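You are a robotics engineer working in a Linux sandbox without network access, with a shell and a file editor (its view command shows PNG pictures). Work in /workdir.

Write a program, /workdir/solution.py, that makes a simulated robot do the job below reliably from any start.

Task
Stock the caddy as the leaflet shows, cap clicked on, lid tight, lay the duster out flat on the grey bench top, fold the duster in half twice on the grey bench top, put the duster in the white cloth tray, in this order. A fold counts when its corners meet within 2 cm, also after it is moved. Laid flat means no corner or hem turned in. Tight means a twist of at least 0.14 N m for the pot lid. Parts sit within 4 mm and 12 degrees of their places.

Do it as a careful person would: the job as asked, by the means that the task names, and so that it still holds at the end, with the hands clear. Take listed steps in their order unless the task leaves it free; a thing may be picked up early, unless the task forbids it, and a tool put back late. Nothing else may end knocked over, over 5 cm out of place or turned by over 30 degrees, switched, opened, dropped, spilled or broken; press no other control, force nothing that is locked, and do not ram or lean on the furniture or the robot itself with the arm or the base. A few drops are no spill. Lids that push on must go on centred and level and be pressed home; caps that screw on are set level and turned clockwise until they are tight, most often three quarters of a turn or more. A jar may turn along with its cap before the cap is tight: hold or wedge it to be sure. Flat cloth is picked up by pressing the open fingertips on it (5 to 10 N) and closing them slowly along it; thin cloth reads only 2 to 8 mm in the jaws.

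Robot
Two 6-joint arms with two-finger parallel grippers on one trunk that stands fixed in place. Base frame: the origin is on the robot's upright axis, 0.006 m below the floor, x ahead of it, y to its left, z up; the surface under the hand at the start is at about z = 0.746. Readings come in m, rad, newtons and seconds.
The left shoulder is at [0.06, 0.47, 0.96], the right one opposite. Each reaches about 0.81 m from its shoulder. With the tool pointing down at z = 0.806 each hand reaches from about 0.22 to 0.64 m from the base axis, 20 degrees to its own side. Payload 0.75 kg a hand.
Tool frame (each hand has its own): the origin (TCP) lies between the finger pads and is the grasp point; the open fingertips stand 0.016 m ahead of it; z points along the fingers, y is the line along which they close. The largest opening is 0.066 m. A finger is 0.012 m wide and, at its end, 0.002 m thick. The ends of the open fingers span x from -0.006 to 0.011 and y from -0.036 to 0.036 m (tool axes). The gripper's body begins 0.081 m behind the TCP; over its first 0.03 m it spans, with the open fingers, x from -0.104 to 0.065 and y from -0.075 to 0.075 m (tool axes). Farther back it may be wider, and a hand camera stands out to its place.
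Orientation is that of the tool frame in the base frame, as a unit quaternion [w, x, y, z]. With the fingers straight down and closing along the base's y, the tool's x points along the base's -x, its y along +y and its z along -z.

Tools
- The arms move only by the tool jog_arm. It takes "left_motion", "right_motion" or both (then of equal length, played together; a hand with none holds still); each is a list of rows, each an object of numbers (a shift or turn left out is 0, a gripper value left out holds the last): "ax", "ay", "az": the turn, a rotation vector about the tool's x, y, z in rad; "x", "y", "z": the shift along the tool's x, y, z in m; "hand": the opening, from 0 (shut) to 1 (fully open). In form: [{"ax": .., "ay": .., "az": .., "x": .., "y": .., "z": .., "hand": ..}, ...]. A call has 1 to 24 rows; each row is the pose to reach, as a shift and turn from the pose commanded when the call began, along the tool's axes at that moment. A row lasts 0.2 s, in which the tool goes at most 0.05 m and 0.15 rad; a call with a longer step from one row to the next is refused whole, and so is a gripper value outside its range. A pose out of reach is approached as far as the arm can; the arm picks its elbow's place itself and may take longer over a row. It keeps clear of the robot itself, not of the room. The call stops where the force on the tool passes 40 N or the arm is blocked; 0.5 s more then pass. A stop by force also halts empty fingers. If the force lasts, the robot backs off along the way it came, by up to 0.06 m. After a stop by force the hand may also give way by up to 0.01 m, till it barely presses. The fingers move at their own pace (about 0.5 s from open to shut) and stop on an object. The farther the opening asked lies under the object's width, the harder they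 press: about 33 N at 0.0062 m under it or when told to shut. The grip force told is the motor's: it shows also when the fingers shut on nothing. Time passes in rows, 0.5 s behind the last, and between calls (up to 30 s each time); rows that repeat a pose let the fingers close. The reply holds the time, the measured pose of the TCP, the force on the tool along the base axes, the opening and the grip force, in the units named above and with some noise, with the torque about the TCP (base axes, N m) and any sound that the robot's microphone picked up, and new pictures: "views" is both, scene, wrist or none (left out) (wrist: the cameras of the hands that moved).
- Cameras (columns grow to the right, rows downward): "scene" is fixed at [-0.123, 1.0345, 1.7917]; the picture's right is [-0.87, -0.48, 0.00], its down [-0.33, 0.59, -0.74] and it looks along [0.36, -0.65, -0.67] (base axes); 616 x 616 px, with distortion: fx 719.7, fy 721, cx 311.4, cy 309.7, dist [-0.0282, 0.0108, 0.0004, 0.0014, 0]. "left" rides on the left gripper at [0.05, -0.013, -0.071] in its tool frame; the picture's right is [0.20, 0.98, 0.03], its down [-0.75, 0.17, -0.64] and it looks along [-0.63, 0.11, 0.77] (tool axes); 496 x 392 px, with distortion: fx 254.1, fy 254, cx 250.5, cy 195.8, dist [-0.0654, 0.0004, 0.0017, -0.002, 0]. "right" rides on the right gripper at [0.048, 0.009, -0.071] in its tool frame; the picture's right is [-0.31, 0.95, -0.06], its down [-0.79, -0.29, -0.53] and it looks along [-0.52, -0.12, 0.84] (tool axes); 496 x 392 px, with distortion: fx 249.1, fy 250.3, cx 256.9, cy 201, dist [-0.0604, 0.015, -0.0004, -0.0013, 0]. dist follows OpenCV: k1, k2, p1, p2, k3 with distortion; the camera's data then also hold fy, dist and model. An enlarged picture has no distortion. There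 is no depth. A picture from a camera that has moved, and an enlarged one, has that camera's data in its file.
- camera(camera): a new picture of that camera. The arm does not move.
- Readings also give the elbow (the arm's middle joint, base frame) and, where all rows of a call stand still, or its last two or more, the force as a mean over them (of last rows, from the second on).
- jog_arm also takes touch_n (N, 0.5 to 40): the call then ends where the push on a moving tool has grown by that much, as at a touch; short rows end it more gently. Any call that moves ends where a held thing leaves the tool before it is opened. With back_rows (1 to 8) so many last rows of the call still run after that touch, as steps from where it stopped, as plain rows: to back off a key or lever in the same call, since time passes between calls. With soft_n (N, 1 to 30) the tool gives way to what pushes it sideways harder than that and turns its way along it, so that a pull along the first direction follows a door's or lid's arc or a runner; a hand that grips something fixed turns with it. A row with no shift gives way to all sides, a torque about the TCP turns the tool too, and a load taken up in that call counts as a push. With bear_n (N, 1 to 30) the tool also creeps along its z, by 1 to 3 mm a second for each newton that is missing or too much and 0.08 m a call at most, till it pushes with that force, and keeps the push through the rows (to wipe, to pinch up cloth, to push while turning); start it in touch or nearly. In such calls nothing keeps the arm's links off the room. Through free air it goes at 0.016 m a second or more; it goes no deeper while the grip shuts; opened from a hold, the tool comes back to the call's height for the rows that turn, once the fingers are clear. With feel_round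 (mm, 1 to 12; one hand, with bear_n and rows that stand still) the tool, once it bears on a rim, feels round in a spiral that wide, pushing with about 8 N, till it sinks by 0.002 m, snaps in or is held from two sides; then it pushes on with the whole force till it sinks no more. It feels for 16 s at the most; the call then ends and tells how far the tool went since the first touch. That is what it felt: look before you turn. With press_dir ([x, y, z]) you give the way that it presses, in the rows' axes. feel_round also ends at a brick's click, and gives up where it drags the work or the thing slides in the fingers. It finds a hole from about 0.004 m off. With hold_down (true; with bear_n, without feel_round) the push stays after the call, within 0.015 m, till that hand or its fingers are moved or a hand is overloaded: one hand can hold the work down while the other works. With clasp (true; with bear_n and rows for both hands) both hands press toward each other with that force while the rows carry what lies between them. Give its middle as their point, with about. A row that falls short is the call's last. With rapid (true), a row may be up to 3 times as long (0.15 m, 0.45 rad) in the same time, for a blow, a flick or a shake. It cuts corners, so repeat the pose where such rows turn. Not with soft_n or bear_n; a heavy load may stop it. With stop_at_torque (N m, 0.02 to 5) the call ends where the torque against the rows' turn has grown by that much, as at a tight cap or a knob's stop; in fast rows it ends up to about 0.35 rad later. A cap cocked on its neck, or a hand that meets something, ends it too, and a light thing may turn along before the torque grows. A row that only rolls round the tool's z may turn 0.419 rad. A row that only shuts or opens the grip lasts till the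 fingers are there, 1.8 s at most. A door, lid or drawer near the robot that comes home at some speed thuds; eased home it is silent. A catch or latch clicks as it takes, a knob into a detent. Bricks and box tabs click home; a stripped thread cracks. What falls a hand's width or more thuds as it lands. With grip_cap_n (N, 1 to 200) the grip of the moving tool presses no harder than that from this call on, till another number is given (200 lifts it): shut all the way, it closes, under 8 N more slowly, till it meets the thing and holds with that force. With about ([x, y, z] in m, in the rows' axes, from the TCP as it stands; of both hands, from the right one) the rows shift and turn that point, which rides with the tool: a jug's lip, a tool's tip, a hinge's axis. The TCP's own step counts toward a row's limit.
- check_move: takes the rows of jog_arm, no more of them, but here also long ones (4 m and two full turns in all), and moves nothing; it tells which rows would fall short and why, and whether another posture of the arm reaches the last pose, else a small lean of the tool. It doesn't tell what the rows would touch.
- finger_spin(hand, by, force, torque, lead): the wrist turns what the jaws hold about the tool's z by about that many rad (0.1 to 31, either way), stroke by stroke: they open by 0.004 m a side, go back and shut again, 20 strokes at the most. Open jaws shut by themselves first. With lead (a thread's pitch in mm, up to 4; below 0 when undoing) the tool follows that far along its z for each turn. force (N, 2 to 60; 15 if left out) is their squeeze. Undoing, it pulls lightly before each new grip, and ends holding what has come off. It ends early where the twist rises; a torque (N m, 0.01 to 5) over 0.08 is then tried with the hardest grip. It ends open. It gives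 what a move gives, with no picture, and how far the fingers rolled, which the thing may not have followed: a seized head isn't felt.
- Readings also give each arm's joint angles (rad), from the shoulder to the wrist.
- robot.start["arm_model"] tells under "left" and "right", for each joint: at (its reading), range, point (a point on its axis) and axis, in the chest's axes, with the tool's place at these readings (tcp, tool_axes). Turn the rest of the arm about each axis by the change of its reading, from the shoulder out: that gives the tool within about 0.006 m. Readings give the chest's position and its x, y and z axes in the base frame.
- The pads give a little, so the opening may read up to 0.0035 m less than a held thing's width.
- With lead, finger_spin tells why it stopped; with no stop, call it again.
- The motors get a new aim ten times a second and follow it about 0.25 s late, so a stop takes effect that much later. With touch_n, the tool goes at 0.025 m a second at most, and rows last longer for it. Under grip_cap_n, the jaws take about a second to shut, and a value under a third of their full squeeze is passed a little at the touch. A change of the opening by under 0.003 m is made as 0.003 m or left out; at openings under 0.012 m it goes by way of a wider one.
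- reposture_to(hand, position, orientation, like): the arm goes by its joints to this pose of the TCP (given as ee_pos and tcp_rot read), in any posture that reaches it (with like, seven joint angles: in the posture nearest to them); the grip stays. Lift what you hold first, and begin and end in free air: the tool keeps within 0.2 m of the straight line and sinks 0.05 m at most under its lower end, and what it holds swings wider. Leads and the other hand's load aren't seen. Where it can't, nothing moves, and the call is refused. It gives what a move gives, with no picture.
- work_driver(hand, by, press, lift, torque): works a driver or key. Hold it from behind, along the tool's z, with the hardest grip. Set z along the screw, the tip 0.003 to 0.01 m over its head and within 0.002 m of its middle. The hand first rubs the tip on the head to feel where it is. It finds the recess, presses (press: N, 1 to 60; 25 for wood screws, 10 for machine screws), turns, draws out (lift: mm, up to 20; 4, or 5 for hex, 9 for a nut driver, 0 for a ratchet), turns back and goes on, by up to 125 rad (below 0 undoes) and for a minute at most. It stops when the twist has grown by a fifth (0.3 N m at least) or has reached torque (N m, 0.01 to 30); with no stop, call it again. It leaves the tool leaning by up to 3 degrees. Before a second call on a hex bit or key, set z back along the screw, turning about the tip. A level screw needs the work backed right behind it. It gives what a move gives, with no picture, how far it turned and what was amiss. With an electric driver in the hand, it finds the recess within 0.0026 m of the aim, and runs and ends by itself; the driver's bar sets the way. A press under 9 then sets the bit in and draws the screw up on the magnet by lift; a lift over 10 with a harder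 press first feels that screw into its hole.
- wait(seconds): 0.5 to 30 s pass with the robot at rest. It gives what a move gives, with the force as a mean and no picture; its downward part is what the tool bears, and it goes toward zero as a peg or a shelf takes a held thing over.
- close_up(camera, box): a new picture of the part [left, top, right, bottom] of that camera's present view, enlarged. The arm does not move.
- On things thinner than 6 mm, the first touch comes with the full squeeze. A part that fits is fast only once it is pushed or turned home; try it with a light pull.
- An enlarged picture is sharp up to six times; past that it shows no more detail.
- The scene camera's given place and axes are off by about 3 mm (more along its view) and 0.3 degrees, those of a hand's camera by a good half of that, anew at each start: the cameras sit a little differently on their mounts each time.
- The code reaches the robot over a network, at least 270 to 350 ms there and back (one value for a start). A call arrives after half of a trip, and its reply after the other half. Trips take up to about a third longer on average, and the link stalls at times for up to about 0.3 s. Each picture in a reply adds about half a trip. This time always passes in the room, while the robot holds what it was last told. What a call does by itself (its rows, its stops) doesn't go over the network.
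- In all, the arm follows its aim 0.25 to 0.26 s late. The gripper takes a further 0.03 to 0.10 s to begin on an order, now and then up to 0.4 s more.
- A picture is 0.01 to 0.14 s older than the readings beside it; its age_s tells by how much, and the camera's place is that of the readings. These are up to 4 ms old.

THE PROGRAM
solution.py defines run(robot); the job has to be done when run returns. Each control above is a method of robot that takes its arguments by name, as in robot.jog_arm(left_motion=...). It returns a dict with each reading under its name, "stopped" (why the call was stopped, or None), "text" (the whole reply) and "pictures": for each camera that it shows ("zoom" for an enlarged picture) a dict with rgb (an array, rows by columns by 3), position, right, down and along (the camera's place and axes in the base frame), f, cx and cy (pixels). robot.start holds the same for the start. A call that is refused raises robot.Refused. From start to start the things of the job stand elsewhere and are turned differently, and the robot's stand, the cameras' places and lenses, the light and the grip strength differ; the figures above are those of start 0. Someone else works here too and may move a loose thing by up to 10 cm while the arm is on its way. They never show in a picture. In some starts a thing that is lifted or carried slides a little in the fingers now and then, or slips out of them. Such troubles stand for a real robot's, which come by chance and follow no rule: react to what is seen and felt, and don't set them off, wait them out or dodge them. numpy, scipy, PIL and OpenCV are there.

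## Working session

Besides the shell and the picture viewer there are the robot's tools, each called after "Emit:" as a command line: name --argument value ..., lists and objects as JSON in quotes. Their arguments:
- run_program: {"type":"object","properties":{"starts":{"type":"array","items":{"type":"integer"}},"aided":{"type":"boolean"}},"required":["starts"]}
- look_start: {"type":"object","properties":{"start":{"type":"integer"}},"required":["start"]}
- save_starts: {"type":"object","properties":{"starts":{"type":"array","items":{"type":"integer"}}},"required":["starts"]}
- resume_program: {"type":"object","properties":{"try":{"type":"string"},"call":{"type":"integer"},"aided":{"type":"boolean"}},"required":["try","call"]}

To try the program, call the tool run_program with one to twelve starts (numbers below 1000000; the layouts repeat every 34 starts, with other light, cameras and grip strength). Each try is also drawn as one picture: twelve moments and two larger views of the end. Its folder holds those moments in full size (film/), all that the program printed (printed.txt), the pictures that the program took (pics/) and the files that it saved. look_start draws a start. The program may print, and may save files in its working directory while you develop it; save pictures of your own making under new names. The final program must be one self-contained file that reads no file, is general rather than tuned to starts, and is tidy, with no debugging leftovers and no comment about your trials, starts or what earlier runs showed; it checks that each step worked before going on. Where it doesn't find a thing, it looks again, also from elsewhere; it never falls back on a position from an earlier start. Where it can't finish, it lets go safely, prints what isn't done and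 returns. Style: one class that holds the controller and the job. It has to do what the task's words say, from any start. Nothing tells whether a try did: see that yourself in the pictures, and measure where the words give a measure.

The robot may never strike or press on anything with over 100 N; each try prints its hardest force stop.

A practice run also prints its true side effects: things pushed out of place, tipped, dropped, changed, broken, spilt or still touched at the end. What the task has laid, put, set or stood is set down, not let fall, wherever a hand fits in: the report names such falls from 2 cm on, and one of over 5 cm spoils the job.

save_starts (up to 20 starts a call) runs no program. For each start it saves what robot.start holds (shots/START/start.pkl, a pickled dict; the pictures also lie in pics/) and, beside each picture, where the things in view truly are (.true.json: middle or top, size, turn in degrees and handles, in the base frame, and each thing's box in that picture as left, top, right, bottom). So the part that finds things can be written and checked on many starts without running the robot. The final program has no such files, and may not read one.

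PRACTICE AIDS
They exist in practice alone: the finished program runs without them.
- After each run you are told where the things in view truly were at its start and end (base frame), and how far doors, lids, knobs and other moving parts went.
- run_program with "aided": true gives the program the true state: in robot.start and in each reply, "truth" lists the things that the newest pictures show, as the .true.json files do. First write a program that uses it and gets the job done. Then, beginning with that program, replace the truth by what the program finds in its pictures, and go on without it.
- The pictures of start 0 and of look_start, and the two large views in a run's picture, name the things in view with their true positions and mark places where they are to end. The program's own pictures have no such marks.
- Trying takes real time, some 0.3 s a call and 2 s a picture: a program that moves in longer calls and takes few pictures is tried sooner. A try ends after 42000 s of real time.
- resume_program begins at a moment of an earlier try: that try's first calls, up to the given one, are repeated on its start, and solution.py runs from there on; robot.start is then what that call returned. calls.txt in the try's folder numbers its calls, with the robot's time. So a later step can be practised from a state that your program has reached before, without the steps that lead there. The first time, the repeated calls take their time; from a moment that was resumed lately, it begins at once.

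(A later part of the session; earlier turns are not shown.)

```bash
cd /workdir && export PYTHONPATH=$PYTHONPATH:. && cat > tmp/z2.py <<'E'
STATE='/workdir/runs/129_start137/state_732_seen.pkl'
FL=dict(whip=WHIP,
 big=[(-0.19,0.0),(-0.1,0.0),(0.0,0.0),(-0.075,-0.06),(-0.11,-0.13),(-0.13,-0.16)],
 pump=[(-0.04,0.01),(-0.11,0.01),(-0.17,0.01),(-0.09,0.0),(-0.013,-0.003),(-0.092,-0.05),(-0.1,-0.13),(-0.13,-0.16)],
 late=[(-0.16,0.0),(-0.08,0.0),(0.0,0.0),(-0.07,-0.02),(-0.13,-0.12),(-0.16,-0.18)],
 drop=[(-0.16,0.0),(-0.08,0.0),(-0.01,0.0),(-0.085,-0.09),(-0.15,-0.18)])
def experiment(j):
    at_call(j,'129_start137',722)
    span=j.span();depth=DUSTER_SIZE[0];line=j.hem_line(-1,depth)
    for name in list(FL)*2:
        j.fling(line,span,depth,FL[name])
        j.sweep([j.hem_poses(line,span,0.07,0.08,1,0.0)],0.015)
        j.snap('RES '+name,j.site[:3,3],(0.36,0.4,0.1));j.peek('left');j.peek('right')
        j.sweep([j.hem_poses(line,span,0.16,0.2,1,-0.1),j.hem_poses(line,span,0.16,0.33,1,-0.15)],0.025)
        j.check_hold(HANDS)
E
python build.py tmp/z2.py
```

```text
UNKNOWN in_tool
unused: {'work'} set()
```

Emit:
resume_program --try "129_start137" --call 722 --aided true

```text
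start 137: the program ran to its end; ended at 1420 s after 80 calls; force stops 0; side effects: polishing cloth is still touched; picture: runs/131_start137/film.png
truly, at the start (base frame, m): care caddy middle [0.513, 0.212, 0.756], turned -91.0 degrees; spray can middle [0.39, 0.393, 0.792], turned -151.0 degrees; grease pot middle [0.378, 0.129, 0.767], turned 153.0 degrees; oil bottle middle [0.536, 0.396, 0.791], turned 115.0 degrees; wire brush middle [0.392, -0.287, 0.76], turned -106.0 degrees; brass rod middle [0.349, -0.27, 0.759], turned 78.0 degrees; polishing stone middle [0.304, -0.289, 0.755], turned 76.0 degrees; can cap middle [0.353, -0.014, 0.754], turned 99.0 degrees; pot lid middle [0.381, -0.121, 0.747], turned 28.0 degrees; duster middle [0.554, -0.073, 0.759], its own corners [[0.469, -0.009, 0.742], [0.477, -0.124, 0.759], [0.623, -0.083, 0.742], [0.597, 0.039, 0.742]], 29% lying open; white cloth tray top [0.532, -0.421, 0.745], turned -106.0 degrees; tool rest middle [0.35, -0.245, 0.747], turned -104.0 degrees; cloth tray middle [0.532, -0.421, 0.753], turned -106.0 degrees
truly, at the end (base frame, m): care caddy middle [0.587, 0.35, 0.756], turned -95.0 degrees; spray can middle [0.611, 0.413, 0.798], turned -165.0 degrees; grease pot middle [0.601, 0.292, 0.774], turned -23.0 degrees; oil bottle middle [0.606, 0.355, 0.798], turned 51.0 degrees; wire brush middle [0.561, 0.417, 0.804], turned -27.0 degrees; brass rod middle [0.558, 0.359, 0.803], turned -9.0 degrees; polishing stone middle [0.552, 0.297, 0.798], turned -5.0 degrees; can cap middle [0.611, 0.413, 0.842], turned 132.0 degrees; pot lid middle [0.601, 0.292, 0.798], turned -167.0 degrees; duster middle [0.475, 0.034, 0.961], its own corners [[0.463, 0.178, 1.065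], [0.465, -0.098, 1.06], [0.479, -0.148, 0.834], [0.437, 0.19, 0.833]], 10% lying open; grey bench top top [0.595, -0.093, 0.741], turned -88.0 degrees; white cloth tray top [0.532, -0.421, 0.745], turned -106.0 degrees; leaflet middle [0.757, 0.261, 0.874], turned -92.0 degrees; tool rest middle [0.358, -0.242, 0.747], turned -104.0 degrees
```

```bash
cd /workdir && export PYTHONPATH=$PYTHONPATH:.; cut -c1-200 runs/131_start137/notes.txt | grep -v "SNAP \(left\|right\)"; python tmp/show.py 6 300 131_start137:$(grep -E "SNAP (RES|left|right)" runs/131_start137/notes.txt | sed 's/^\[\([0-9]*\) .*/\1/' | head -18| paste -sd,)
```

```text
[725 1308.8]    SNAP flung [[435, 173, 127], [444, -101, 125], [562, -158, 6], [544, 159, 1]] [0.0024, 0.0022] [128, 137]
[727 1311.7]    SNAP RES whip [[373, 175, 76], [378, -97, 69], [561, -159, 5], [544, 159, 1]] [0.0024, 0.0022] [76, 81]
[733 1320.9]    SNAP flung [[420, 175, 108], [425, -101, 101], [578, -156, 5], [590, 196, 1]] [0.0024, 0.0022] [109, 113]
[735 1323.3]    SNAP RES big [[372, 175, 78], [378, -97, 71], [575, -155, 5], [590, 196, 1]] [0.0024, 0.0022] [78, 82]
[741 1332.6]    SNAP flung [[422, 173, 107], [428, -100, 106], [589, -155, 5], [553, 191, 1]] [0.0024, 0.0022] [109, 117]
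[743 1335.2]    SNAP RES pump [[372, 175, 77], [379, -97, 71], [580, -154, 5], [548, 192, 1]] [0.0024, 0.0022] [77, 82]
[749 1344.2]    SNAP flung [[387, 175, 90], [397, -98, 83], [558, -155, 5], [574, 195, 1]] [0.0024, 0.0022] [90, 94]
[751 1346.5]    SNAP RES late [[371, 175, 78], [379, -97, 71], [556, -155, 5], [574, 195, 1]] [0.0024, 0.0022] [77, 82]
[757 1355.3]    SNAP flung [[397, 173, 90], [402, -100, 86], [576, -154, 7], [548, 187, 1]] [0.0024, 0.0022] [90, 97]
[759 1357.7]    SNAP RES drop [[372, 176, 76], [379, -97, 71], [573, -154, 6], [548, 187, 1]] [0.0024, 0.0022] [76, 82]
[765 1366.5]    SNAP flung [[432, 174, 128], [441, -100, 128], [565, -159, 8], [582, 194, 1]] [0.0024, 0.0022] [129, 139]
[767 1369.4]    SNAP RES whip [[371, 175, 76], [378, -98, 71], [563, -158, 7], [582, 194, 1]] [0.0024, 0.0022] [77, 81]
[773 1378.5]    SNAP flung [[418, 175, 103], [425, -100, 105], [573, -160, 7], [595, 190, 1]] [0.0024, 0.002] [105, 116]
[775 1381.0]    SNAP RES big [[373, 176, 77], [379, -98, 72], [569, -160, 7], [595, 190, 1]] [0.0024, 0.002] [77, 82]
[781 1390.2]    SNAP flung [[418, 174, 103], [426, -99, 107], [589, -157, 7], [594, 195, 1]] [0.0024, 0.0022] [105, 117]
[783 1392.8]    SNAP RES pump [[372, 175, 76], [379, -97, 71], [581, -155, 7], [595, 196, 1]] [0.0024, 0.0022] [76, 81]
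[789 1401.8]    SNAP flung [[388, 174, 88], [398, -100, 81], [566, -155, 7], [580, 196, 1]] [0.0025, 0.0022] [88, 90]
[791 1404.2]    SNAP RES late [[371, 176, 78], [379, -98, 72], [564, -155, 7], [580, 196, 1]] [0.0024, 0.0022] [77, 81]
[797 1413.0]    SNAP flung [[399, 177, 91], [402, -104, 86], [576, -153, 6], [548, 189, 1]] [0.0025, 0.002] [91, 95]
[799 1415.2]    SNAP RES drop [[373, 177, 77], [378, -98, 73], [572, -153, 6], [548, 189, 1]] [0.0025, 0.0022] [76, 82]
```

View /workdir/tmp/o.png

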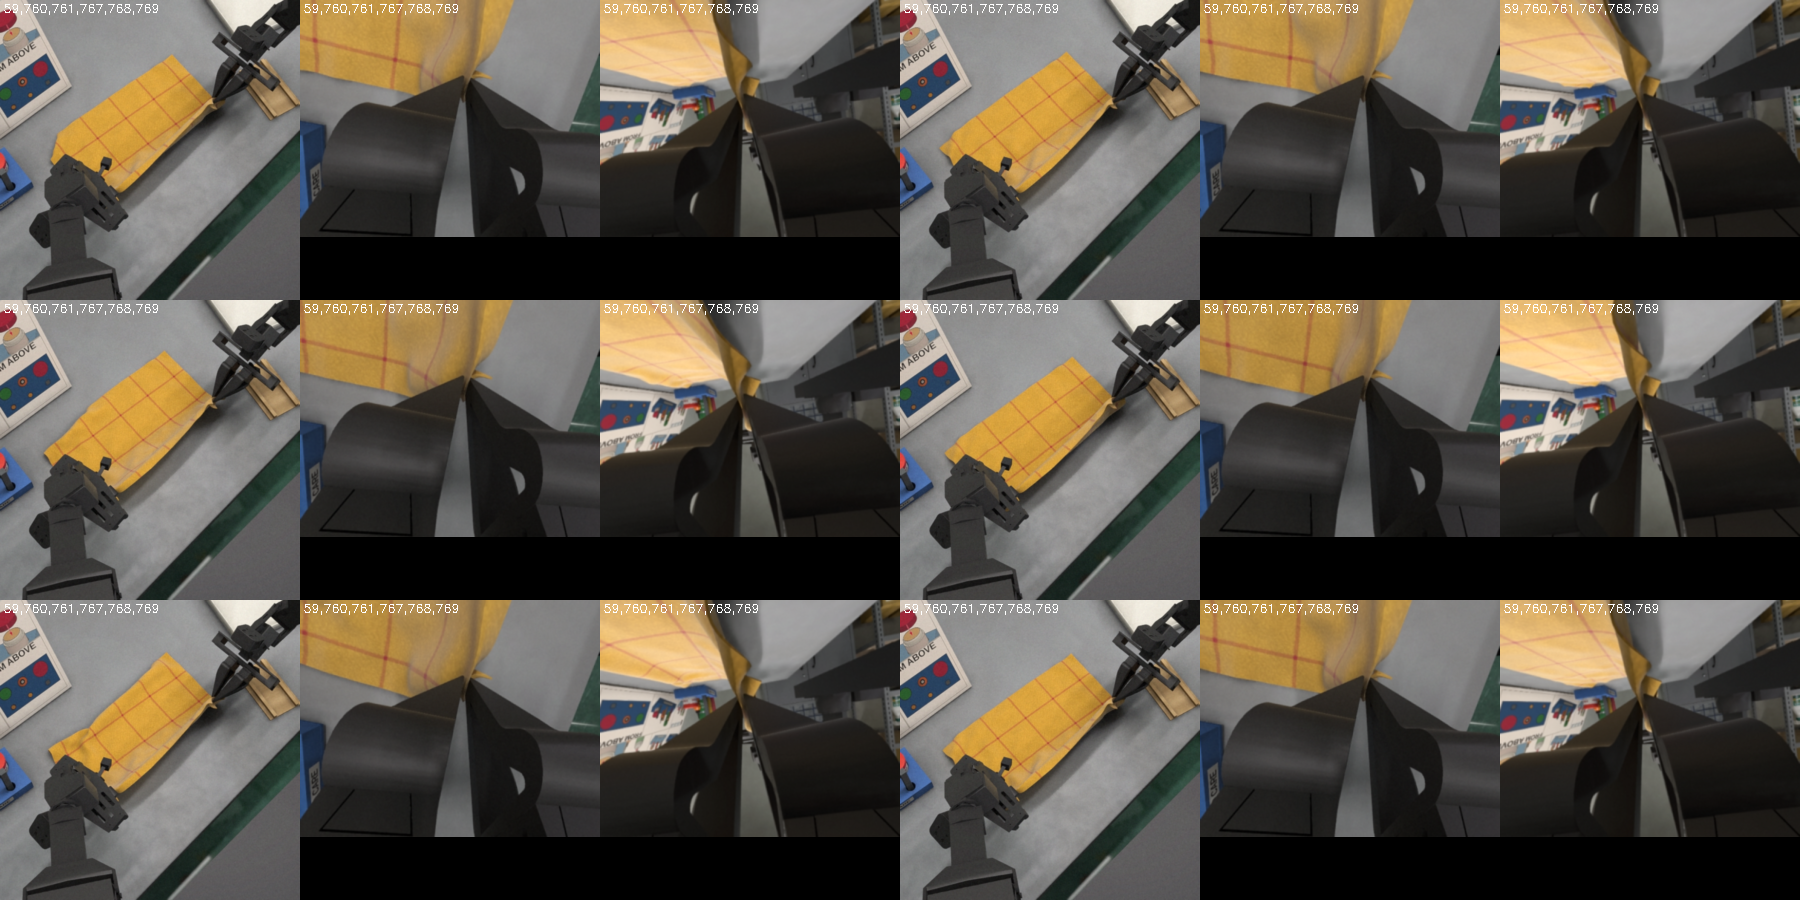

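```bash
cd /workdir && export PYTHONPATH=$PYTHONPATH:. && cat > tmp/z2.py <<'E'
STATE='/workdir/runs/129_start137/state_732_seen.pkl'
FL=dict(whip=WHIP,swing=SWING,
 big=[(-0.19,0.0),(-0.1,0.0),(0.0,0.0),(-0.075,-0.06),(-0.11,-0.13),(-0.13,-0.16)],
 late=[(-0.16,0.0),(-0.08,0.0),(0.0,0.0),(-0.07,-0.02),(-0.13,-0.12),(-0.16,-0.18)],
 mid=[(-0.18,0.0),(-0.09,0.0),(0.005,0.0),(-0.07,-0.035),(-0.11,-0.12),(-0.125,-0.15)],
 huge=[(-0.2,0.0),(-0.1,0.0),(0.02,0.0),(-0.07,-0.04),(-0.11,-0.125),(-0.125,-0.15)],
 plain=[(0.0,0.0),(-0.005,-0.02),(-0.01,-0.04),(-0.02,-0.06),(-0.04,-0.08),(-0.06,-0.1),(-0.08,-0.12),(-0.1,-0.14)])
def experiment(j):
    at_call(j,'129_start137',722)
    span=j.span();depth=DUSTER_SIZE[0];line=j.hem_line(-1,depth);V['snap']=0
    for name in 'mid plain big plain late plain huge plain whip plain mid plain big plain late plain huge plain swing'.split():
        j.fling(line,span,depth,FL[name])
        j.sweep([j.hem_poses(line,span,0.07,0.08,1,0.0)],0.015)
        j.look('scene',j.site[:3,3]+box_corners((0.3,0.3,0.05)));j.snap('RES '+name,j.site[:3,3],(0.36,0.4,0.1))
        j.sweep([j.hem_poses(line,span,0.16,0.2,1,-0.1),j.hem_poses(line,span,0.16,0.3,1,-0.15)],0.03)
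        j.check_hold(HANDS)
E
python build.py tmp/z2.py
```

```text
UNKNOWN in_tool
unused: {'work'} set()
```

Emit:
resume_program --try "129_start137" --call 722 --aided true

```text
start 137: the program ran to its end; ended at 1497 s after 95 calls; force stops 0; side effects: polishing cloth is still touched; picture: runs/132_start137/film.png
truly, at the start (base frame, m): care caddy middle [0.513, 0.212, 0.756], turned -91.0 degrees; spray can middle [0.39, 0.393, 0.792], turned -151.0 degrees; grease pot middle [0.378, 0.129, 0.767], turned 153.0 degrees; oil bottle middle [0.536, 0.396, 0.791], turned 115.0 degrees; wire brush middle [0.392, -0.287, 0.76], turned -106.0 degrees; brass rod middle [0.349, -0.27, 0.759], turned 78.0 degrees; polishing stone middle [0.304, -0.289, 0.755], turned 76.0 degrees; can cap middle [0.353, -0.014, 0.754], turned 99.0 degrees; pot lid middle [0.381, -0.121, 0.747], turned 28.0 degrees; duster middle [0.554, -0.073, 0.759], its own corners [[0.469, -0.009, 0.742], [0.477, -0.124, 0.759], [0.623, -0.083, 0.742], [0.597, 0.039, 0.742]], 29% lying open; white cloth tray top [0.532, -0.421, 0.745], turned -106.0 degrees; tool rest middle [0.35, -0.245, 0.747], turned -104.0 degrees; cloth tray middle [0.532, -0.421, 0.753], turned -106.0 degrees
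truly, at the end (base frame, m): care caddy middle [0.587, 0.35, 0.756], turned -95.0 degrees; spray can middle [0.611, 0.413, 0.798], turned -165.0 degrees; grease pot middle [0.601, 0.292, 0.774], turned -23.0 degrees; oil bottle middle [0.606, 0.355, 0.798], turned 51.0 degrees; wire brush middle [0.561, 0.417, 0.804], turned -27.0 degrees; brass rod middle [0.558, 0.359, 0.803], turned -9.0 degrees; polishing stone middle [0.552, 0.297, 0.798], turned -5.0 degrees; can cap middle [0.611, 0.413, 0.842], turned 132.0 degrees; pot lid middle [0.601, 0.292, 0.798], turned -167.0 degrees; duster middle [0.483, 0.031, 0.931], its own corners [[0.464, 0.177, 1.035], [0.464, -0.1, 1.033], [0.476, -0.149, 0.806], [0.465, 0.173, 0.808]], 13% lying open; grey bench top top [0.595, -0.093, 0.741], turned -88.0 degrees; white cloth tray top [0.532, -0.421, 0.745], turned -106.0 degrees; tool rest middle [0.358, -0.242, 0.747], turned -104.0 degrees; leaflet middle [0.757, 0.261, 0.874], turned -92.0 degrees; cloth tray middle [0.532, -0.421, 0.753], turned -106.0 degrees
```

```bash
cd /workdir && export PYTHONPATH=$PYTHONPATH:.; cut -c1-140 runs/132_start137/notes.txt | grep -v "SNAP flung"; python tmp/show.py 7 257 132_start137:$(grep -E "SNAP (RES)" runs/132_start137/notes.txt | sed 's/^\[\([0-9]*\) .*/\1/' | paste -sd,)
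```

```text
cut: runs/132_start137/notes.txt: No such file or directory
grep: runs/132_start137/notes.txt: No such file or directory
Traceback (most recent call last):
  File "/workdir/tmp/show.py", line 9, in <module>
    if n[0]=='f': L+=[cv2.imread(f) for f in sorted(glob.glob(f'runs/{run}/fit_{int(n[1:]):03d}_*'))]
       ~^^^
IndexError: string index out of range
```

View /workdir/tmp/o.png

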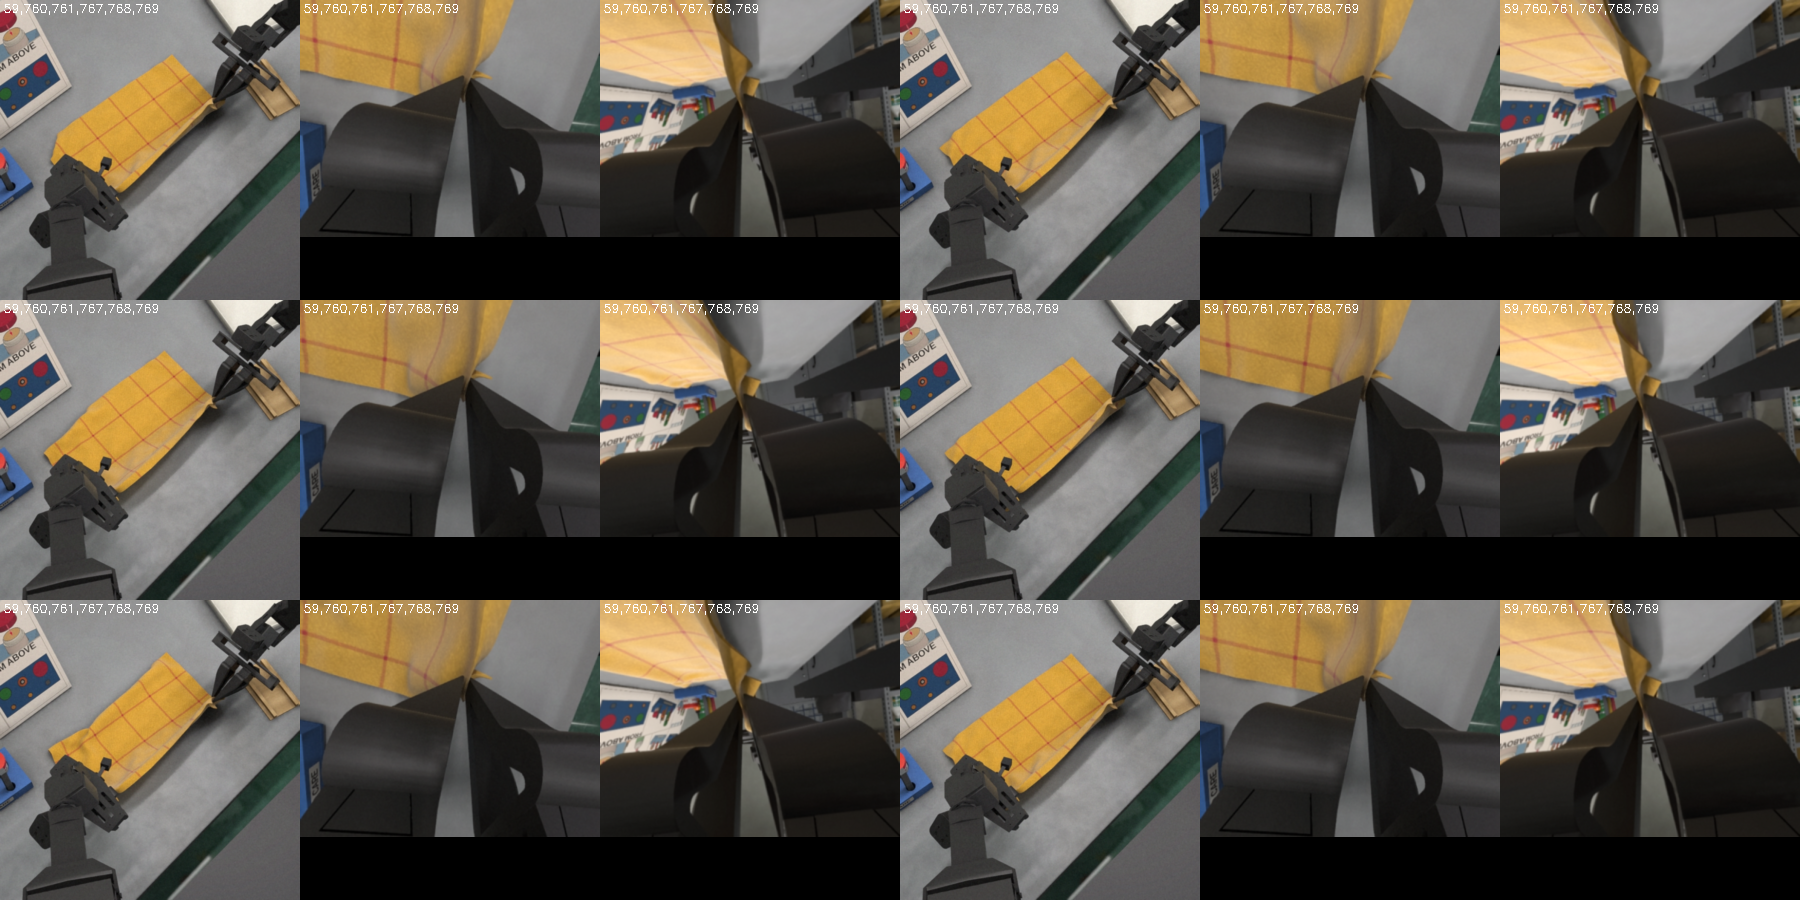

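```bash
cd /workdir && ls runs/132_start137 && ls runs/132_start137/pics | head -80 && cat tmp/z2.py && cat tmp/show.py
```

```text
calls.txt
film
film.png
log.pkl
pics
printed.txt
solution.py
785_zoom.json
785_zoom.png
789_zoom.json
789_zoom.png
794_zoom.json
794_zoom.png
799_zoom.json
799_zoom.png
804_zoom.json
804_zoom.png
809_zoom.json
809_zoom.png
814_zoom.json
814_zoom.png
819_zoom.json
819_zoom.png
825_zoom.json
825_zoom.png
830_zoom.json
830_zoom.png
835_zoom.json
835_zoom.png
840_zoom.json
840_zoom.png
845_zoom.json
845_zoom.png
850_zoom.json
850_zoom.png
855_zoom.json
855_zoom.png
861_zoom.json
861_zoom.png
866_zoom.json
866_zoom.png
871_zoom.json
871_zoom.png
876_zoom.json
876_zoom.png
881_zoom.json
881_zoom.png
STATE='/workdir/runs/129_start137/state_732_seen.pkl'
FL=dict(whip=WHIP,swing=SWING,
 big=[(-0.19,0.0),(-0.1,0.0),(0.0,0.0),(-0.075,-0.06),(-0.11,-0.13),(-0.13,-0.16)],
 late=[(-0.16,0.0),(-0.08,0.0),(0.0,0.0),(-0.07,-0.02),(-0.13,-0.12),(-0.16,-0.18)],
 mid=[(-0.18,0.0),(-0.09,0.0),(0.005,0.0),(-0.07,-0.035),(-0.11,-0.12),(-0.125,-0.15)],
 huge=[(-0.2,0.0),(-0.1,0.0),(0.02,0.0),(-0.07,-0.04),(-0.11,-0.125),(-0.125,-0.15)],
 plain=[(0.0,0.0),(-0.005,-0.02),(-0.01,-0.04),(-0.02,-0.06),(-0.04,-0.08),(-0.06,-0.1),(-0.08,-0.12),(-0.1,-0.14)])
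def experiment(j):
    at_call(j,'129_start137',722)
    span=j.span();depth=DUSTER_SIZE[0];line=j.hem_line(-1,depth);V['snap']=0
    for name in 'mid plain big plain late plain huge plain whip plain mid plain big plain late plain huge plain swing'.split():
        j.fling(line,span,depth,FL[name])
        j.sweep([j.hem_poses(line,span,0.07,0.08,1,0.0)],0.015)
        j.look('scene',j.site[:3,3]+box_corners((0.3,0.3,0.05)));j.snap('RES '+name,j.site[:3,3],(0.36,0.4,0.1))
        j.sweep([j.hem_poses(line,span,0.16,0.2,1,-0.1),j.hem_poses(line,span,0.16,0.3,1,-0.15)],0.03)
        j.check_hold(HANDS)
"""show.py COLS W item... ; item = RUN:N (view of call N), RUN:fN (fit pictures of call N), or a file"""
from dev.util import *
cols,w=int(sys.argv[1]),int(sys.argv[2]);ims=[];C={}
for a in sys.argv[3:]:
    if ':' not in a: L=[cv2.imread(a)]
    else:
        run,ns=a.split(':');L=[]
        for n in ns.split(','):
            if n[0]=='f': L+=[cv2.imread(f) for f in sorted(glob.glob(f'runs/{run}/fit_{int(n[1:]):03d}_*'))]
            else:
                V=C.setdefault(run,None) or views(run);C[run]=V;k=max(k for k in V if k<=int(n));L.append(bgr(load(V[k])['image']))
    for im in L:
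        s=w/max(im.shape[:2]);im=cv2.resize(im,None,fx=s,fy=s,interpolation=cv2.INTER_AREA);cv2.putText(im,a[-22:],(3,12),0,.4,(255,255,255));ims.append(im)
H=max(i.shape[0] for i in ims);ims=[np.pad(i,((0,H-i.shape[0]),(0,w-i.shape[1]),(0,0))) for i in ims]
while len(ims)%cols: ims.append(ims[0]*0)
cv2.imwrite('tmp/o.png',np.vstack([np.hstack(ims[i:i+cols]) for i in range(0,len(ims),cols)]))
```

```bash
cd /workdir && cat src/10_head.py && cat src/90_job.py
```

```text
"""Stock the mould care caddy, then spread, fold and put away the duster.

All lengths are in metres and all poses are 4 x 4 matrices.  The work frame is
the base frame as the scene camera sees it; both arms are calibrated into it by
looking at the caddy, whose shape is known.
"""
import functools
import itertools

import cv2
import numpy as np
from scipy import ndimage
from scipy.optimize import least_squares

EX, EY, UP = np.eye(3)
HANDS = ("left", "right")
OTHER = {"left": "right", "right": "left"}

# The arms.  The left one counts its three rolling joints the other way round.
SENSE = {"left": -1.0, "right": 1.0}
SHOULDER = {"left": np.array([0.06, 0.47, 0.96]), "right": np.array([0.06, -0.47, 0.96])}
UPPER_ARM, FOREARM, HAND_LENGTH, ELBOW_SET = 0.30586, 0.3, 0.19975, 0.19595
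JOINTS = [0, 1, 3, 4, 5, 6]
JOINT_LOW = np.array([-2.2, -1.2, 0.5, -2.85, 0.22, -2.85])
JOINT_HIGH = np.array([2.2, 1.14, 2.72, 2.85, 2.0, 2.85])
SWEEP_RANGE = np.array([[-2.2, -1.2, 0.6, -2.92, 0.15, -2.92], [2.2, 1.18, 2.79, 2.92, 2.03, 2.92]])
JOINT_SPARE = np.array([0.5, 0.075, 0.15, 0.18, 0.15, 0.18])
FRICTION_LAG = np.array([0.0025, 0.012, 0.0075, 0.005, 0.004, 0.0035])
GRAVITY_LAG = np.array([0.0, 0.01, 0.008, 0.0, 0.003, 0.0])
STIFFNESS = np.array([150.0, 265.0, 227.0, 78.0, 37.0, 10.0])
PLATFORM_EDGE, PLATFORM_TOP = 0.172, 0.885
OPENING = 0.066
TIP = 0.016
TIPS = np.array([0.003, 0.0, TIP])
PADS = np.array([0.003, 0.0, 0.01])

# The things.  Each has its origin in the middle of its foot and z along its axis.
BENCH_HEIGHT = 0.74
BENCH_SIZE = (1.18, 0.68)
TRAY_SIZE, TRAY_FLOOR = (0.24, 0.19, 0.025), 0.004
DUSTER_SIZE = np.array([0.272, 0.354, 0.0])
DUSTER_AREA = DUSTER_SIZE[0] * DUSTER_SIZE[1]
HEM_INSET, END_INSET = 0.03, 0.02
ANY_WAY = np.array([[np.cos(angle), np.sin(angle), 0.0] for angle in np.arange(6) * np.pi / 6])
# The swing that sets the hanging duster down: the hands' lead over the landing place, and their height less the duster's.
SWING = [(-0.086, -0.002), (-0.026, -0.002), (0.034, -0.002), (-0.002, -0.029), (-0.038, -0.057), (-0.064, -0.093),
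         (-0.082, -0.115), (-0.094, -0.129)]
WHIP = [(-0.15, 0.0), (-0.075, -0.005), (-0.013, -0.003), (-0.092, -0.034), (-0.087, -0.105), (-0.115, -0.14)]
# The hands' way down to a hem's place: how far back, how high, how much the duster hangs, the twist.
LAYING = [(0.14, 0.13, 1.0), (0.09, 0.08, 0.85, 0.18), (0.025, 0.055, 0.5, 0.18), (0.002, 0.028, 0.1, 0.25)]
# The stops of a hand that comes from the duster's side: the place of its lower fingertip (from a corner along that side,
# inward and up), its opening, how far it points ahead and down, and how far it has turned over.
ENTRY = np.array([(*spot, 0.05, -0.3, 0.68, 0.0) for spot in [
    (0.12, -0.027, 0.033), (0.12, -0.027, 0.012), (0.105, -0.027, 0.005), (0.105, -0.016, 0.004), (0.105, -0.006, 0.004),
    (0.105, 0.013, 0.004), (0.08, 0.023, 0.004), (END_INSET, 0.019, 0.003)]])
LEAVING = np.array([(0.0, 0.0, 0.0, 0.0), (0.0, 0.0, 0.0, 0.014), (0.0, 0.0, 0.0, 0.024), (0.0, -0.02, 0.01, 0.024),
                    (0.0, -0.04, 0.06, 0.024)]) @ np.eye(4, 7)
# For each fold: how far the hands point ahead, how far they draw the duster in as they lift it, and where they lay its
# end from the other one, to allow for the way that the layers creep when they are carried.
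FOLDS = [(0.05, 0.05, np.array([-0.0035, -0.002, 0.0])), (-0.15, 0.075, np.array([0.006, 0.002, 0.0]))]
# The duster's rim with no, one and two folds: its least and most length and width, and its deepest dent.
FOLDED = [((0.346, 0.2675), (0.374, 0.292), 0.0112), ((0.338, 0.118), (0.37, 0.147), 0.018), ((0.16, 0.122), (0.19, 0.156), 0.018)]
REST_SIZE = (0.08, 0.13, 0.012)
REST_PLATE, REST_RAIL, RAIL_AT = (0.08, 0.13, 0.004), (0.008, 0.13, 0.012), 0.028
LEAFLET_WIDTH = 0.42
LEAFLET_RISE = np.array([0.0, 0.146, 0.267])
CADDY_SIZE = (0.19, 0.096, 0.03)
BOXES = {"caddy": CADDY_SIZE, "tray": TRAY_SIZE, "rest": REST_SIZE, "duster": (0.19, 0.19, 0.055)}
HOLES = {"pot": (0.058, 0.018, 0.023), "oil": (-0.005, 0.018, 0.01485),
         "can": (-0.064, 0.018, 0.01835), "stone": (0.058, -0.031, 0.00935),
         "rod": (-0.005, -0.031, 0.00785), "brush": (-0.064, -0.031, 0.00835)}
RADIUS = {"can": 0.0175, "oil": 0.014, "pot": 0.022, "cap": 0.0175, "lid": 0.0235,
          "brush": 0.007, "rod": 0.006, "stone": 0.006}
HEIGHT = {"can": 0.101, "oil": 0.1, "pot": 0.052, "cap": 0.027, "lid": 0.0125,
          "brush": 0.112, "rod": 0.11, "stone": 0.1}
GRIP_AT = {"can": 0.064, "oil": 0.046, "pot": 0.037, "cap": 0.014, "lid": 0.009,
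           "brush": 0.072, "rod": 0.086, "stone": 0.078}
TOW_AT, TOW_LAG = {"can": 0.054, "lid": 0.006}, 0.025
LOW_GRIP_AT = {"brush": 0.038, "rod": 0.048, "stone": 0.042}
# The parts in the leaflet's order: their hole, and the heights of their foot when it
# is home, when it meets the rim and when it is clear of what it goes into or onto.
SEATS = {"can": ("can", 0.007, 0.03, 0.03), "oil": ("oil", 0.007, 0.03, 0.03),
         "pot": ("pot", 0.007, 0.03, 0.03), "cap": ("can", 0.087, 0.094, 0.108),
         "lid": ("pot", 0.0535, 0.059, 0.059), "brush": ("brush", 0.007, 0.03, 0.03),
         "rod": ("rod", 0.007, 0.03, 0.03), "stone": ("stone", 0.007, 0.03, 0.03)}
STANDING = ("leaflet", "duster", "tray", "rest", "lid", "cap", "can", "oil", "pot")
LEANS = (0.0, 0.2, -0.2, 0.35, -0.4, 0.5, 0.65, 0.8, 0.95)
# Coloured bands: radius, from, to, colour, whether the lower and the upper face have it too.
BANDS = {"can": [(0.0176, 0.025, 0.074, "green", False, False), (0.005, 0.101, 0.101, "any", False, True)],
         "oil": [(0.014, 0.001, 0.058, "orange", True, True)],
         "pot": [(0.017, 0.052, 0.052, "yellow", False, True)],
         "cap": [(0.0175, 0.0, 0.0265, "green", True, True)],
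         "lid": [(0.0235, 0.0, 0.012, "red", True, True)]}
# The bars: number of sides, length of the sided part, its colour.
BARS = {"brush": (8, 0.08, "red"), "rod": (6, 0.11, "brass"), "stone": (4, 0.1, "slate")}
NOZZLE = [(0.0078, 0.069, 0.078, "black", True, True), (0.0017, 0.088, 0.1, "black", False, True)]
POT_WALL = [(0.0216, 0.001, 0.036, "any", True, False)]
BRISTLES = [(0.0062, 0.086, 0.112, "brass", False, True)]
# Colours after white balance: hue and its tolerance in degrees, least saturation.
HUES = {"blue": (216, 26, 0.28), "green": (136, 32, 0.2), "red": (1, 22, 0.33),
        "orange": (28, 19, 0.38), "yellow": (42, 21, 0.21), "wood": (34, 24, 0.2), "brass": (42, 21, 0.56),
        "cloth": (38, 30, 0.3), "maroon": (325, 58, 0.17)}
LOOK_ALIKES = (("can", "cap"), ("oil", "pot", "rest", "rod"), ("pot", "duster"), ("lid", "brush"))


# ---------------------------------------------------------------- geometry

def unit(v):
    v = np.asarray(v, float)
    return v / (np.linalg.norm(v, axis=-1, keepdims=True) + 1e-12)


def length(v):
    return np.linalg.norm(v, axis=-1)


def flat(v):
    return np.asarray(v) * [1.0, 1.0, 0.0]


def bearing(v):
    return np.arctan2(v[1], v[0])


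def heading(angle):
    return np.stack([np.cos(angle), np.sin(angle), np.zeros_like(angle, float)], -1)


def wrap(angle):
    return (angle + np.pi) % (2 * np.pi) - np.pi


def ramp(value, start, end):
    return np.clip((value - start) / (end - start), 0.0, 1.0)


def turn(vector):
    return cv2.Rodrigues(np.array(vector, float))[0]


def turn_vector(rotation):
    axis = (rotation - rotation.T)[[2, 0, 1], [1, 2, 0]] / 2
    cosine = (np.trace(rotation) - 1) / 2
    if cosine < -0.9:
        return cv2.Rodrigues(np.array(rotation))[0].ravel()
    return unit(axis) * np.arctan2(length(axis), cosine) if length(axis) > 1e-4 else axis


def about_z(angle):
    c, s = np.cos(angle), np.sin(angle)
    return np.array([[c, -s, 0.0], [s, c, 0.0], [0.0, 0.0, 1.0]])


def about_y(angle):
    c, s = np.cos(angle), np.sin(angle)
    return np.array([[c, 0.0, s], [0.0, 1.0, 0.0], [-s, 0.0, c]])


def swing(start, end):
    """The shortest rotation that takes one direction to another."""
    axis = np.cross(unit(start), unit(end))
    return turn(unit(axis) * np.arctan2(length(axis), unit(start) @ unit(end)))


def pose(rotation, place):
    result = np.eye(4)
    result[:3, :3], result[:3, 3] = rotation, place
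    return result


def inverse(frame):
    return pose(frame[:3, :3].T, -frame[:3, 3] @ frame[:3, :3])


def carry(frame, points):
    return np.asarray(points) @ frame[:3, :3].T + frame[:3, 3]


def shifted(frame, by):
    return pose(frame[:3, :3], frame[:3, 3] + by)


def hinge(rotation, pivot):
    return pose(rotation, pivot - rotation @ pivot)


def nudge(six):
    return pose(turn(six[:3]), six[3:6])


def six_of(frame):
    return np.r_[turn_vector(frame[:3, :3]), frame[:3, 3]]


def between(start, end, part):
    return start @ nudge(part * six_of(inverse(start) @ end))


def pointing_down(yaw, lean=0.0, toward=None):
    """A tool orientation: the camera faces along yaw, the fingers lean toward a bearing."""
    side = np.cross(heading(yaw if toward is None else toward), UP)
    return turn(lean * side) @ about_z(yaw) @ np.diag([-1.0, 1.0, -1.0])


def box_corners(size):
    """The corners of a box that stands on the origin, the upper four first, clockwise."""
    signs = [(1, 1), (1, -1), (-1, -1), (-1, 1)]
    return np.array([[x / 2, y / 2, z] for z in (1, 0) for x, y in signs]) * size


def segment_gap(points, start, end):
    along = end - start
    part = np.clip(((points - start) * along).sum(-1) / ((along ** 2).sum(-1) + 1e-12), 0, 1)
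    return length(points - start - part[..., None] * along)


def arm_frames(hand, q):
    """The elbow's place and the tool's pose at these joint angles."""
    sense = SENSE[hand]
    waist = about_z(sense * q[0])
    forearm = waist @ about_y(q[1] + q[2])
    tool = forearm @ about_z(sense * q[3]) @ about_y(q[4]) @ about_z(sense * q[5])
    elbow = SHOULDER[hand] + UPPER_ARM * waist @ about_y(q[1] + ELBOW_SET)[:, 2]
    return elbow, pose(tool, elbow + FOREARM * forearm[:, 2] + HAND_LENGTH * tool[:, 2])


def forward(hand, q):
    return arm_frames(hand, q)[1]


def backward(hand, tool):
    """Joint angles for a tool pose, elbow up; out of reach the arm comes out straight."""
    sense = SENSE[hand]
    wrist = tool[:3, 3] - HAND_LENGTH * tool[:3, 2] - SHOULDER[hand]
    cosine = (wrist @ wrist - UPPER_ARM ** 2 - FOREARM ** 2) / (2 * UPPER_ARM * FOREARM)
    bend = np.arccos(min(max(cosine, -1.0), 1.0))
    rise = (np.arctan2(np.hypot(wrist[0], wrist[1]), wrist[2])
            - np.arctan2(FOREARM * np.sin(bend), UPPER_ARM + FOREARM * np.cos(bend)))
    rest = (about_z(bearing(wrist)) @ about_y(rise + bend)).T @ tool[:3, :3]
    return np.array([sense * bearing(wrist), rise - ELBOW_SET, bend + ELBOW_SET,
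                     sense * bearing(rest[:, 2]), np.arccos(min(max(rest[2, 2], -1.0), 1.0)),
                     sense * np.arctan2(rest[2, 1], -rest[2, 0])])


def joint_rates(hand, q, point=(0.0, 0.0, 0.0)):
    """How the tool turns, and a point that rides with it moves, with each joint."""
    here = forward(hand, q)
    moved = [forward(hand, q + 1e-5 * step) for step in np.eye(6)]
    return np.array([np.r_[turn_vector(tool[:3, :3] @ here[:3, :3].T), carry(tool, point) - carry(here, point)]
                     for tool in moved]).T / 1e-5


def joint_room(q):
    """How far a posture stays inside the range that the arm works well in."""
    return min((q - JOINT_LOW).min(), (JOINT_HIGH - q).min())


@functools.lru_cache(maxsize=None)
def hand_points(width):
    """Points on the hand's surface, in tool axes, at this opening."""
    sections = np.array([(-0.06, -0.026, 0.027, 0.007, 0.028), (-0.04, -0.026, 0.027, 0.007, 0.026),
                         (-0.02, -0.017, 0.016, 0.004, 0.019), (-0.003, -0.009, 0.012, 0.0, 0.01),
                         (0.007, -0.005, 0.01, 0.0, 0.005), (TIP, 0.0, 0.007, 0.0, 0.002)])
    half = []
    for z in np.arange(TIP, -0.06, -0.0065):
        back, front, inner, outer = (np.interp(z, sections[:, 0], column) for column in sections.T[1:])
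        half += [(x, width / 2 + outer, z) for x in np.linspace(back, front, int((front - back) / 0.008) + 2)]
        half += [(x, width / 2 + y, z) for x in (back, front) for y in (inner, (inner + outer) / 2)]
    half += itertools.product((-0.022, 0.0, 0.022), (0.0, 0.025, 0.05, 0.076), (-0.073, -0.098))
    half += itertools.product((0.045, 0.064), (0.0, 0.027), (-0.072, -0.09))
    half += [(x, y, z) for y in (0.0, 0.025) for x, z in
             [(-0.04, -0.086), (-0.07, -0.112), (-0.09, -0.103), (-0.106, -0.096), (-0.116, -0.118),
              (-0.075, -0.137), (-0.035, -0.17), (0.03, -0.17)]]
    return np.vstack([half, np.array(half) * [1, -1, 1]])


def grip_of(along, lean, ahead=0.0):
    """The pose in the tool's frame of a thing that is held so far from its foot, at this lean."""
    rotation = about_y(lean) @ np.diag([-1.0, 1.0, -1.0])
    return pose(rotation, PADS + ahead * UP - along * rotation[:, 2])


def body_points(name):
    """Points on the surface of a round thing."""
    ring = RADIUS[name] * heading(np.arange(8) * np.pi / 4)
    return np.vstack([ring + part * HEIGHT[name] * UP for part in (0.0, 0.25, 0.5, 0.75, 1.0)])


def distance_to(name, frame, points):
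    """How far points are from a thing; below zero inside it."""
    x, y, z = carry(inverse(frame), points).T
    if name in RADIUS:
        radius = RADIUS[name] + 0.001 * (name in BARS)
        if name == "oil":
            radius = np.interp(z, (0.06, 0.072, 0.081, 0.084), (radius, 0.009, 0.009, 0.005))
        gaps = [np.hypot(x, y) - radius, z - HEIGHT[name], -z]
    elif name == "leaflet":
        slope = unit(LEAFLET_RISE)
        gaps = [np.abs(x) - LEAFLET_WIDTH / 2, z * slope[1] - y * slope[2] - 0.005, z - LEAFLET_RISE[2]]
    else:
        size = BOXES[name]
        gaps = [np.abs(x) - size[0] / 2, np.abs(y) - size[1] / 2, z - size[2]]
        if name == "rest":
            gaps[2] = np.clip(np.abs(np.abs(x) - RAIL_AT) - REST_RAIL[0] / 2, gaps[2], z - REST_PLATE[2])
        elif name == "tray":
            gaps[2] = np.clip(-np.maximum(*gaps[:2]) - 0.004, gaps[2], z - 0.004)
    return np.linalg.norm(np.maximum(gaps, 0), axis=0) + np.minimum(np.max(gaps, 0), 0)

    # ------------------------------------------------------------ the job

    def recover(self):
        """After a mishap: note what the hands have lost, and raise them."""
        self.call("wait", seconds=1.0)
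        if self.site is not None:
            self.shed_duster()
        for hand in HANDS:
            if self.held[hand] and not self.holds(hand, self.held[hand][0]):
                name, spot = self.held[hand][0], flat(self.load_pose(hand)[:3, 3])
                self.held[hand], self.lost[name] = None, spot + self.level * UP
                if name != "cap" and length(spot - flat(self.seat(name)[:3, 3])) < 0.02:
                    self.seated.append(name)
            if not self.held[hand]:
                self.set_jaws(hand, self.width(hand) + 0.012)
            tool = self.tool(hand)
            tips = carry(tool, TIPS)
            if tips[2] < self.level + 0.15:
                raised = self.within_reach(hand, tool[:3, :3], flat(tips) + (self.level + 0.17) * UP)
                if self.tips(OTHER[hand])[2, 3] > self.level + 0.19:
                    self.make_room(hand, [self.posture(hand, raised)])
                self.slide(hand, raised)
        if "caddy" in self.lost:
            self.refind_caddy()
            del self.lost["caddy"]

    def achieve(self, step, tries):
        """Do a step, again if something goes wrong."""
        for self.mishaps in range(tries):
            try:
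                if self.mishaps:
                    self.recover()
                return step()
            except (RuntimeError, self.robot.Refused) as error:
                self.note('FAILED', getattr(step, '__name__', None) or step.args, error)  #D
                trouble = error
        raise RuntimeError(trouble)

    def prepare(self):
        """Find the things and calibrate the arms."""
        self.find_caddy()
        self.find_bench()
        self.survey(STANDING, self.bench[:3, 3], 1)
        for hand in (OTHER[self.stocker], self.stocker):
            self.travel(OTHER[hand], self.resting_posture(OTHER[hand], away_from=self.caddy_corners() + 0.2 * UP))
            if not self.calibrate(hand):
                raise RuntimeError(f"the {hand} hand's camera doesn't see the caddy")
        if self.refind_caddy() > 0.004:
            raise RuntimeError("the caddy was moved")
        missing = [name for name in STANDING if name not in self.place]
        if missing:
            self.survey(missing, self.place["caddy"][:3, 3] / 2 + self.bench[:3, 3] / 2 - 0.1 * EX, 8)

    def locate(self, name):
        """Find a thing whose place is not known."""
        near = self.lost.get(name, self.bench[:3, 3])
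        if name in BARS:
            if name not in self.lost and "rest" not in self.place:
                self.locate("rest")
            near = self.lost.pop(name, None)
            self.find_bars([bar for bar in BARS if bar not in self.seated],
                           self.place["rest"][:3, 3] if near is None else near)
        else:
            self.survey([name], near, 9 + 5 * self.mishaps)
        if name not in self.place:
            raise RuntimeError(f"the {name} was not found")

    def stock(self, name):
        hand, helper = self.stocker, OTHER[self.stocker]
        for _ in range(8):
            if name in self.seated:
                return self.check_seat(name)
            if self.held[hand]:
                self.fit_in(hand)
            elif self.held[helper]:
                (self.hand_over if name in BARS else self.put_aside)(helper)
            elif name in self.place:
                if not any(self.best_placing(hand, (name, grip_of(GRIP_AT[name], lean)), self.seat(name), ("caddy", SEATS[name][0]))
                           for lean in LEANS[:-1]):
                    self.draw_near(name)
                (self.fetch_bar if name in BARS else self.fetch)(name)
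            else:
                self.locate(name)
        raise RuntimeError(f"the {name} is not in its place")

    def withdraw(self):
        """Set down what the hands still hold and take them clear of the work."""
        self.recover()
        for hand in HANDS:
            if self.held[hand]:
                self.put_aside(hand)
        self.park(np.vstack([self.extent(name) for name in self.place] or [self.level * UP]))

    def steps(self):
        """The job's steps in their order: what is to be done, the method for it and its number of tries."""
        yield "find the things", self.prepare, 4
        for name in SEATS:
            yield f"put the {name} in its place", functools.partial(self.stock, name), 14
            if name == "lid":
                yield "tighten the lid", self.tighten_lid, 4
        yield "make room for the duster", self.clear_site, 4
        yield "lay out and fold the duster", self.fold_duster, 12
        yield "put the duster in the tray", self.put_away, 5
        yield "put the caddy back", self.return_caddy, 2

    def work(self):
        steps = list(self.steps())
        try:
            while steps:
                self.achieve(*steps[0][1:])
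                self.mark({13: 'cal', 7: 'tight', 4: 'stocked', 3: 'site', 2: 'folded', 1: 'away', 0: 'end'}.get(len(steps) - 1, 'part'))  #D
                del steps[0]
        except Exception as error:
            self.note(traceback.format_exc())  #D
            print(f"Stopped: {error}. Not done: {'; '.join(step[0] for step in steps)}.")
        try:
            self.achieve(self.withdraw, 3)
        except RuntimeError as error:
            print(f"The hands are not clear: {error}.")


def run(robot):
    Job(robot).work()
```

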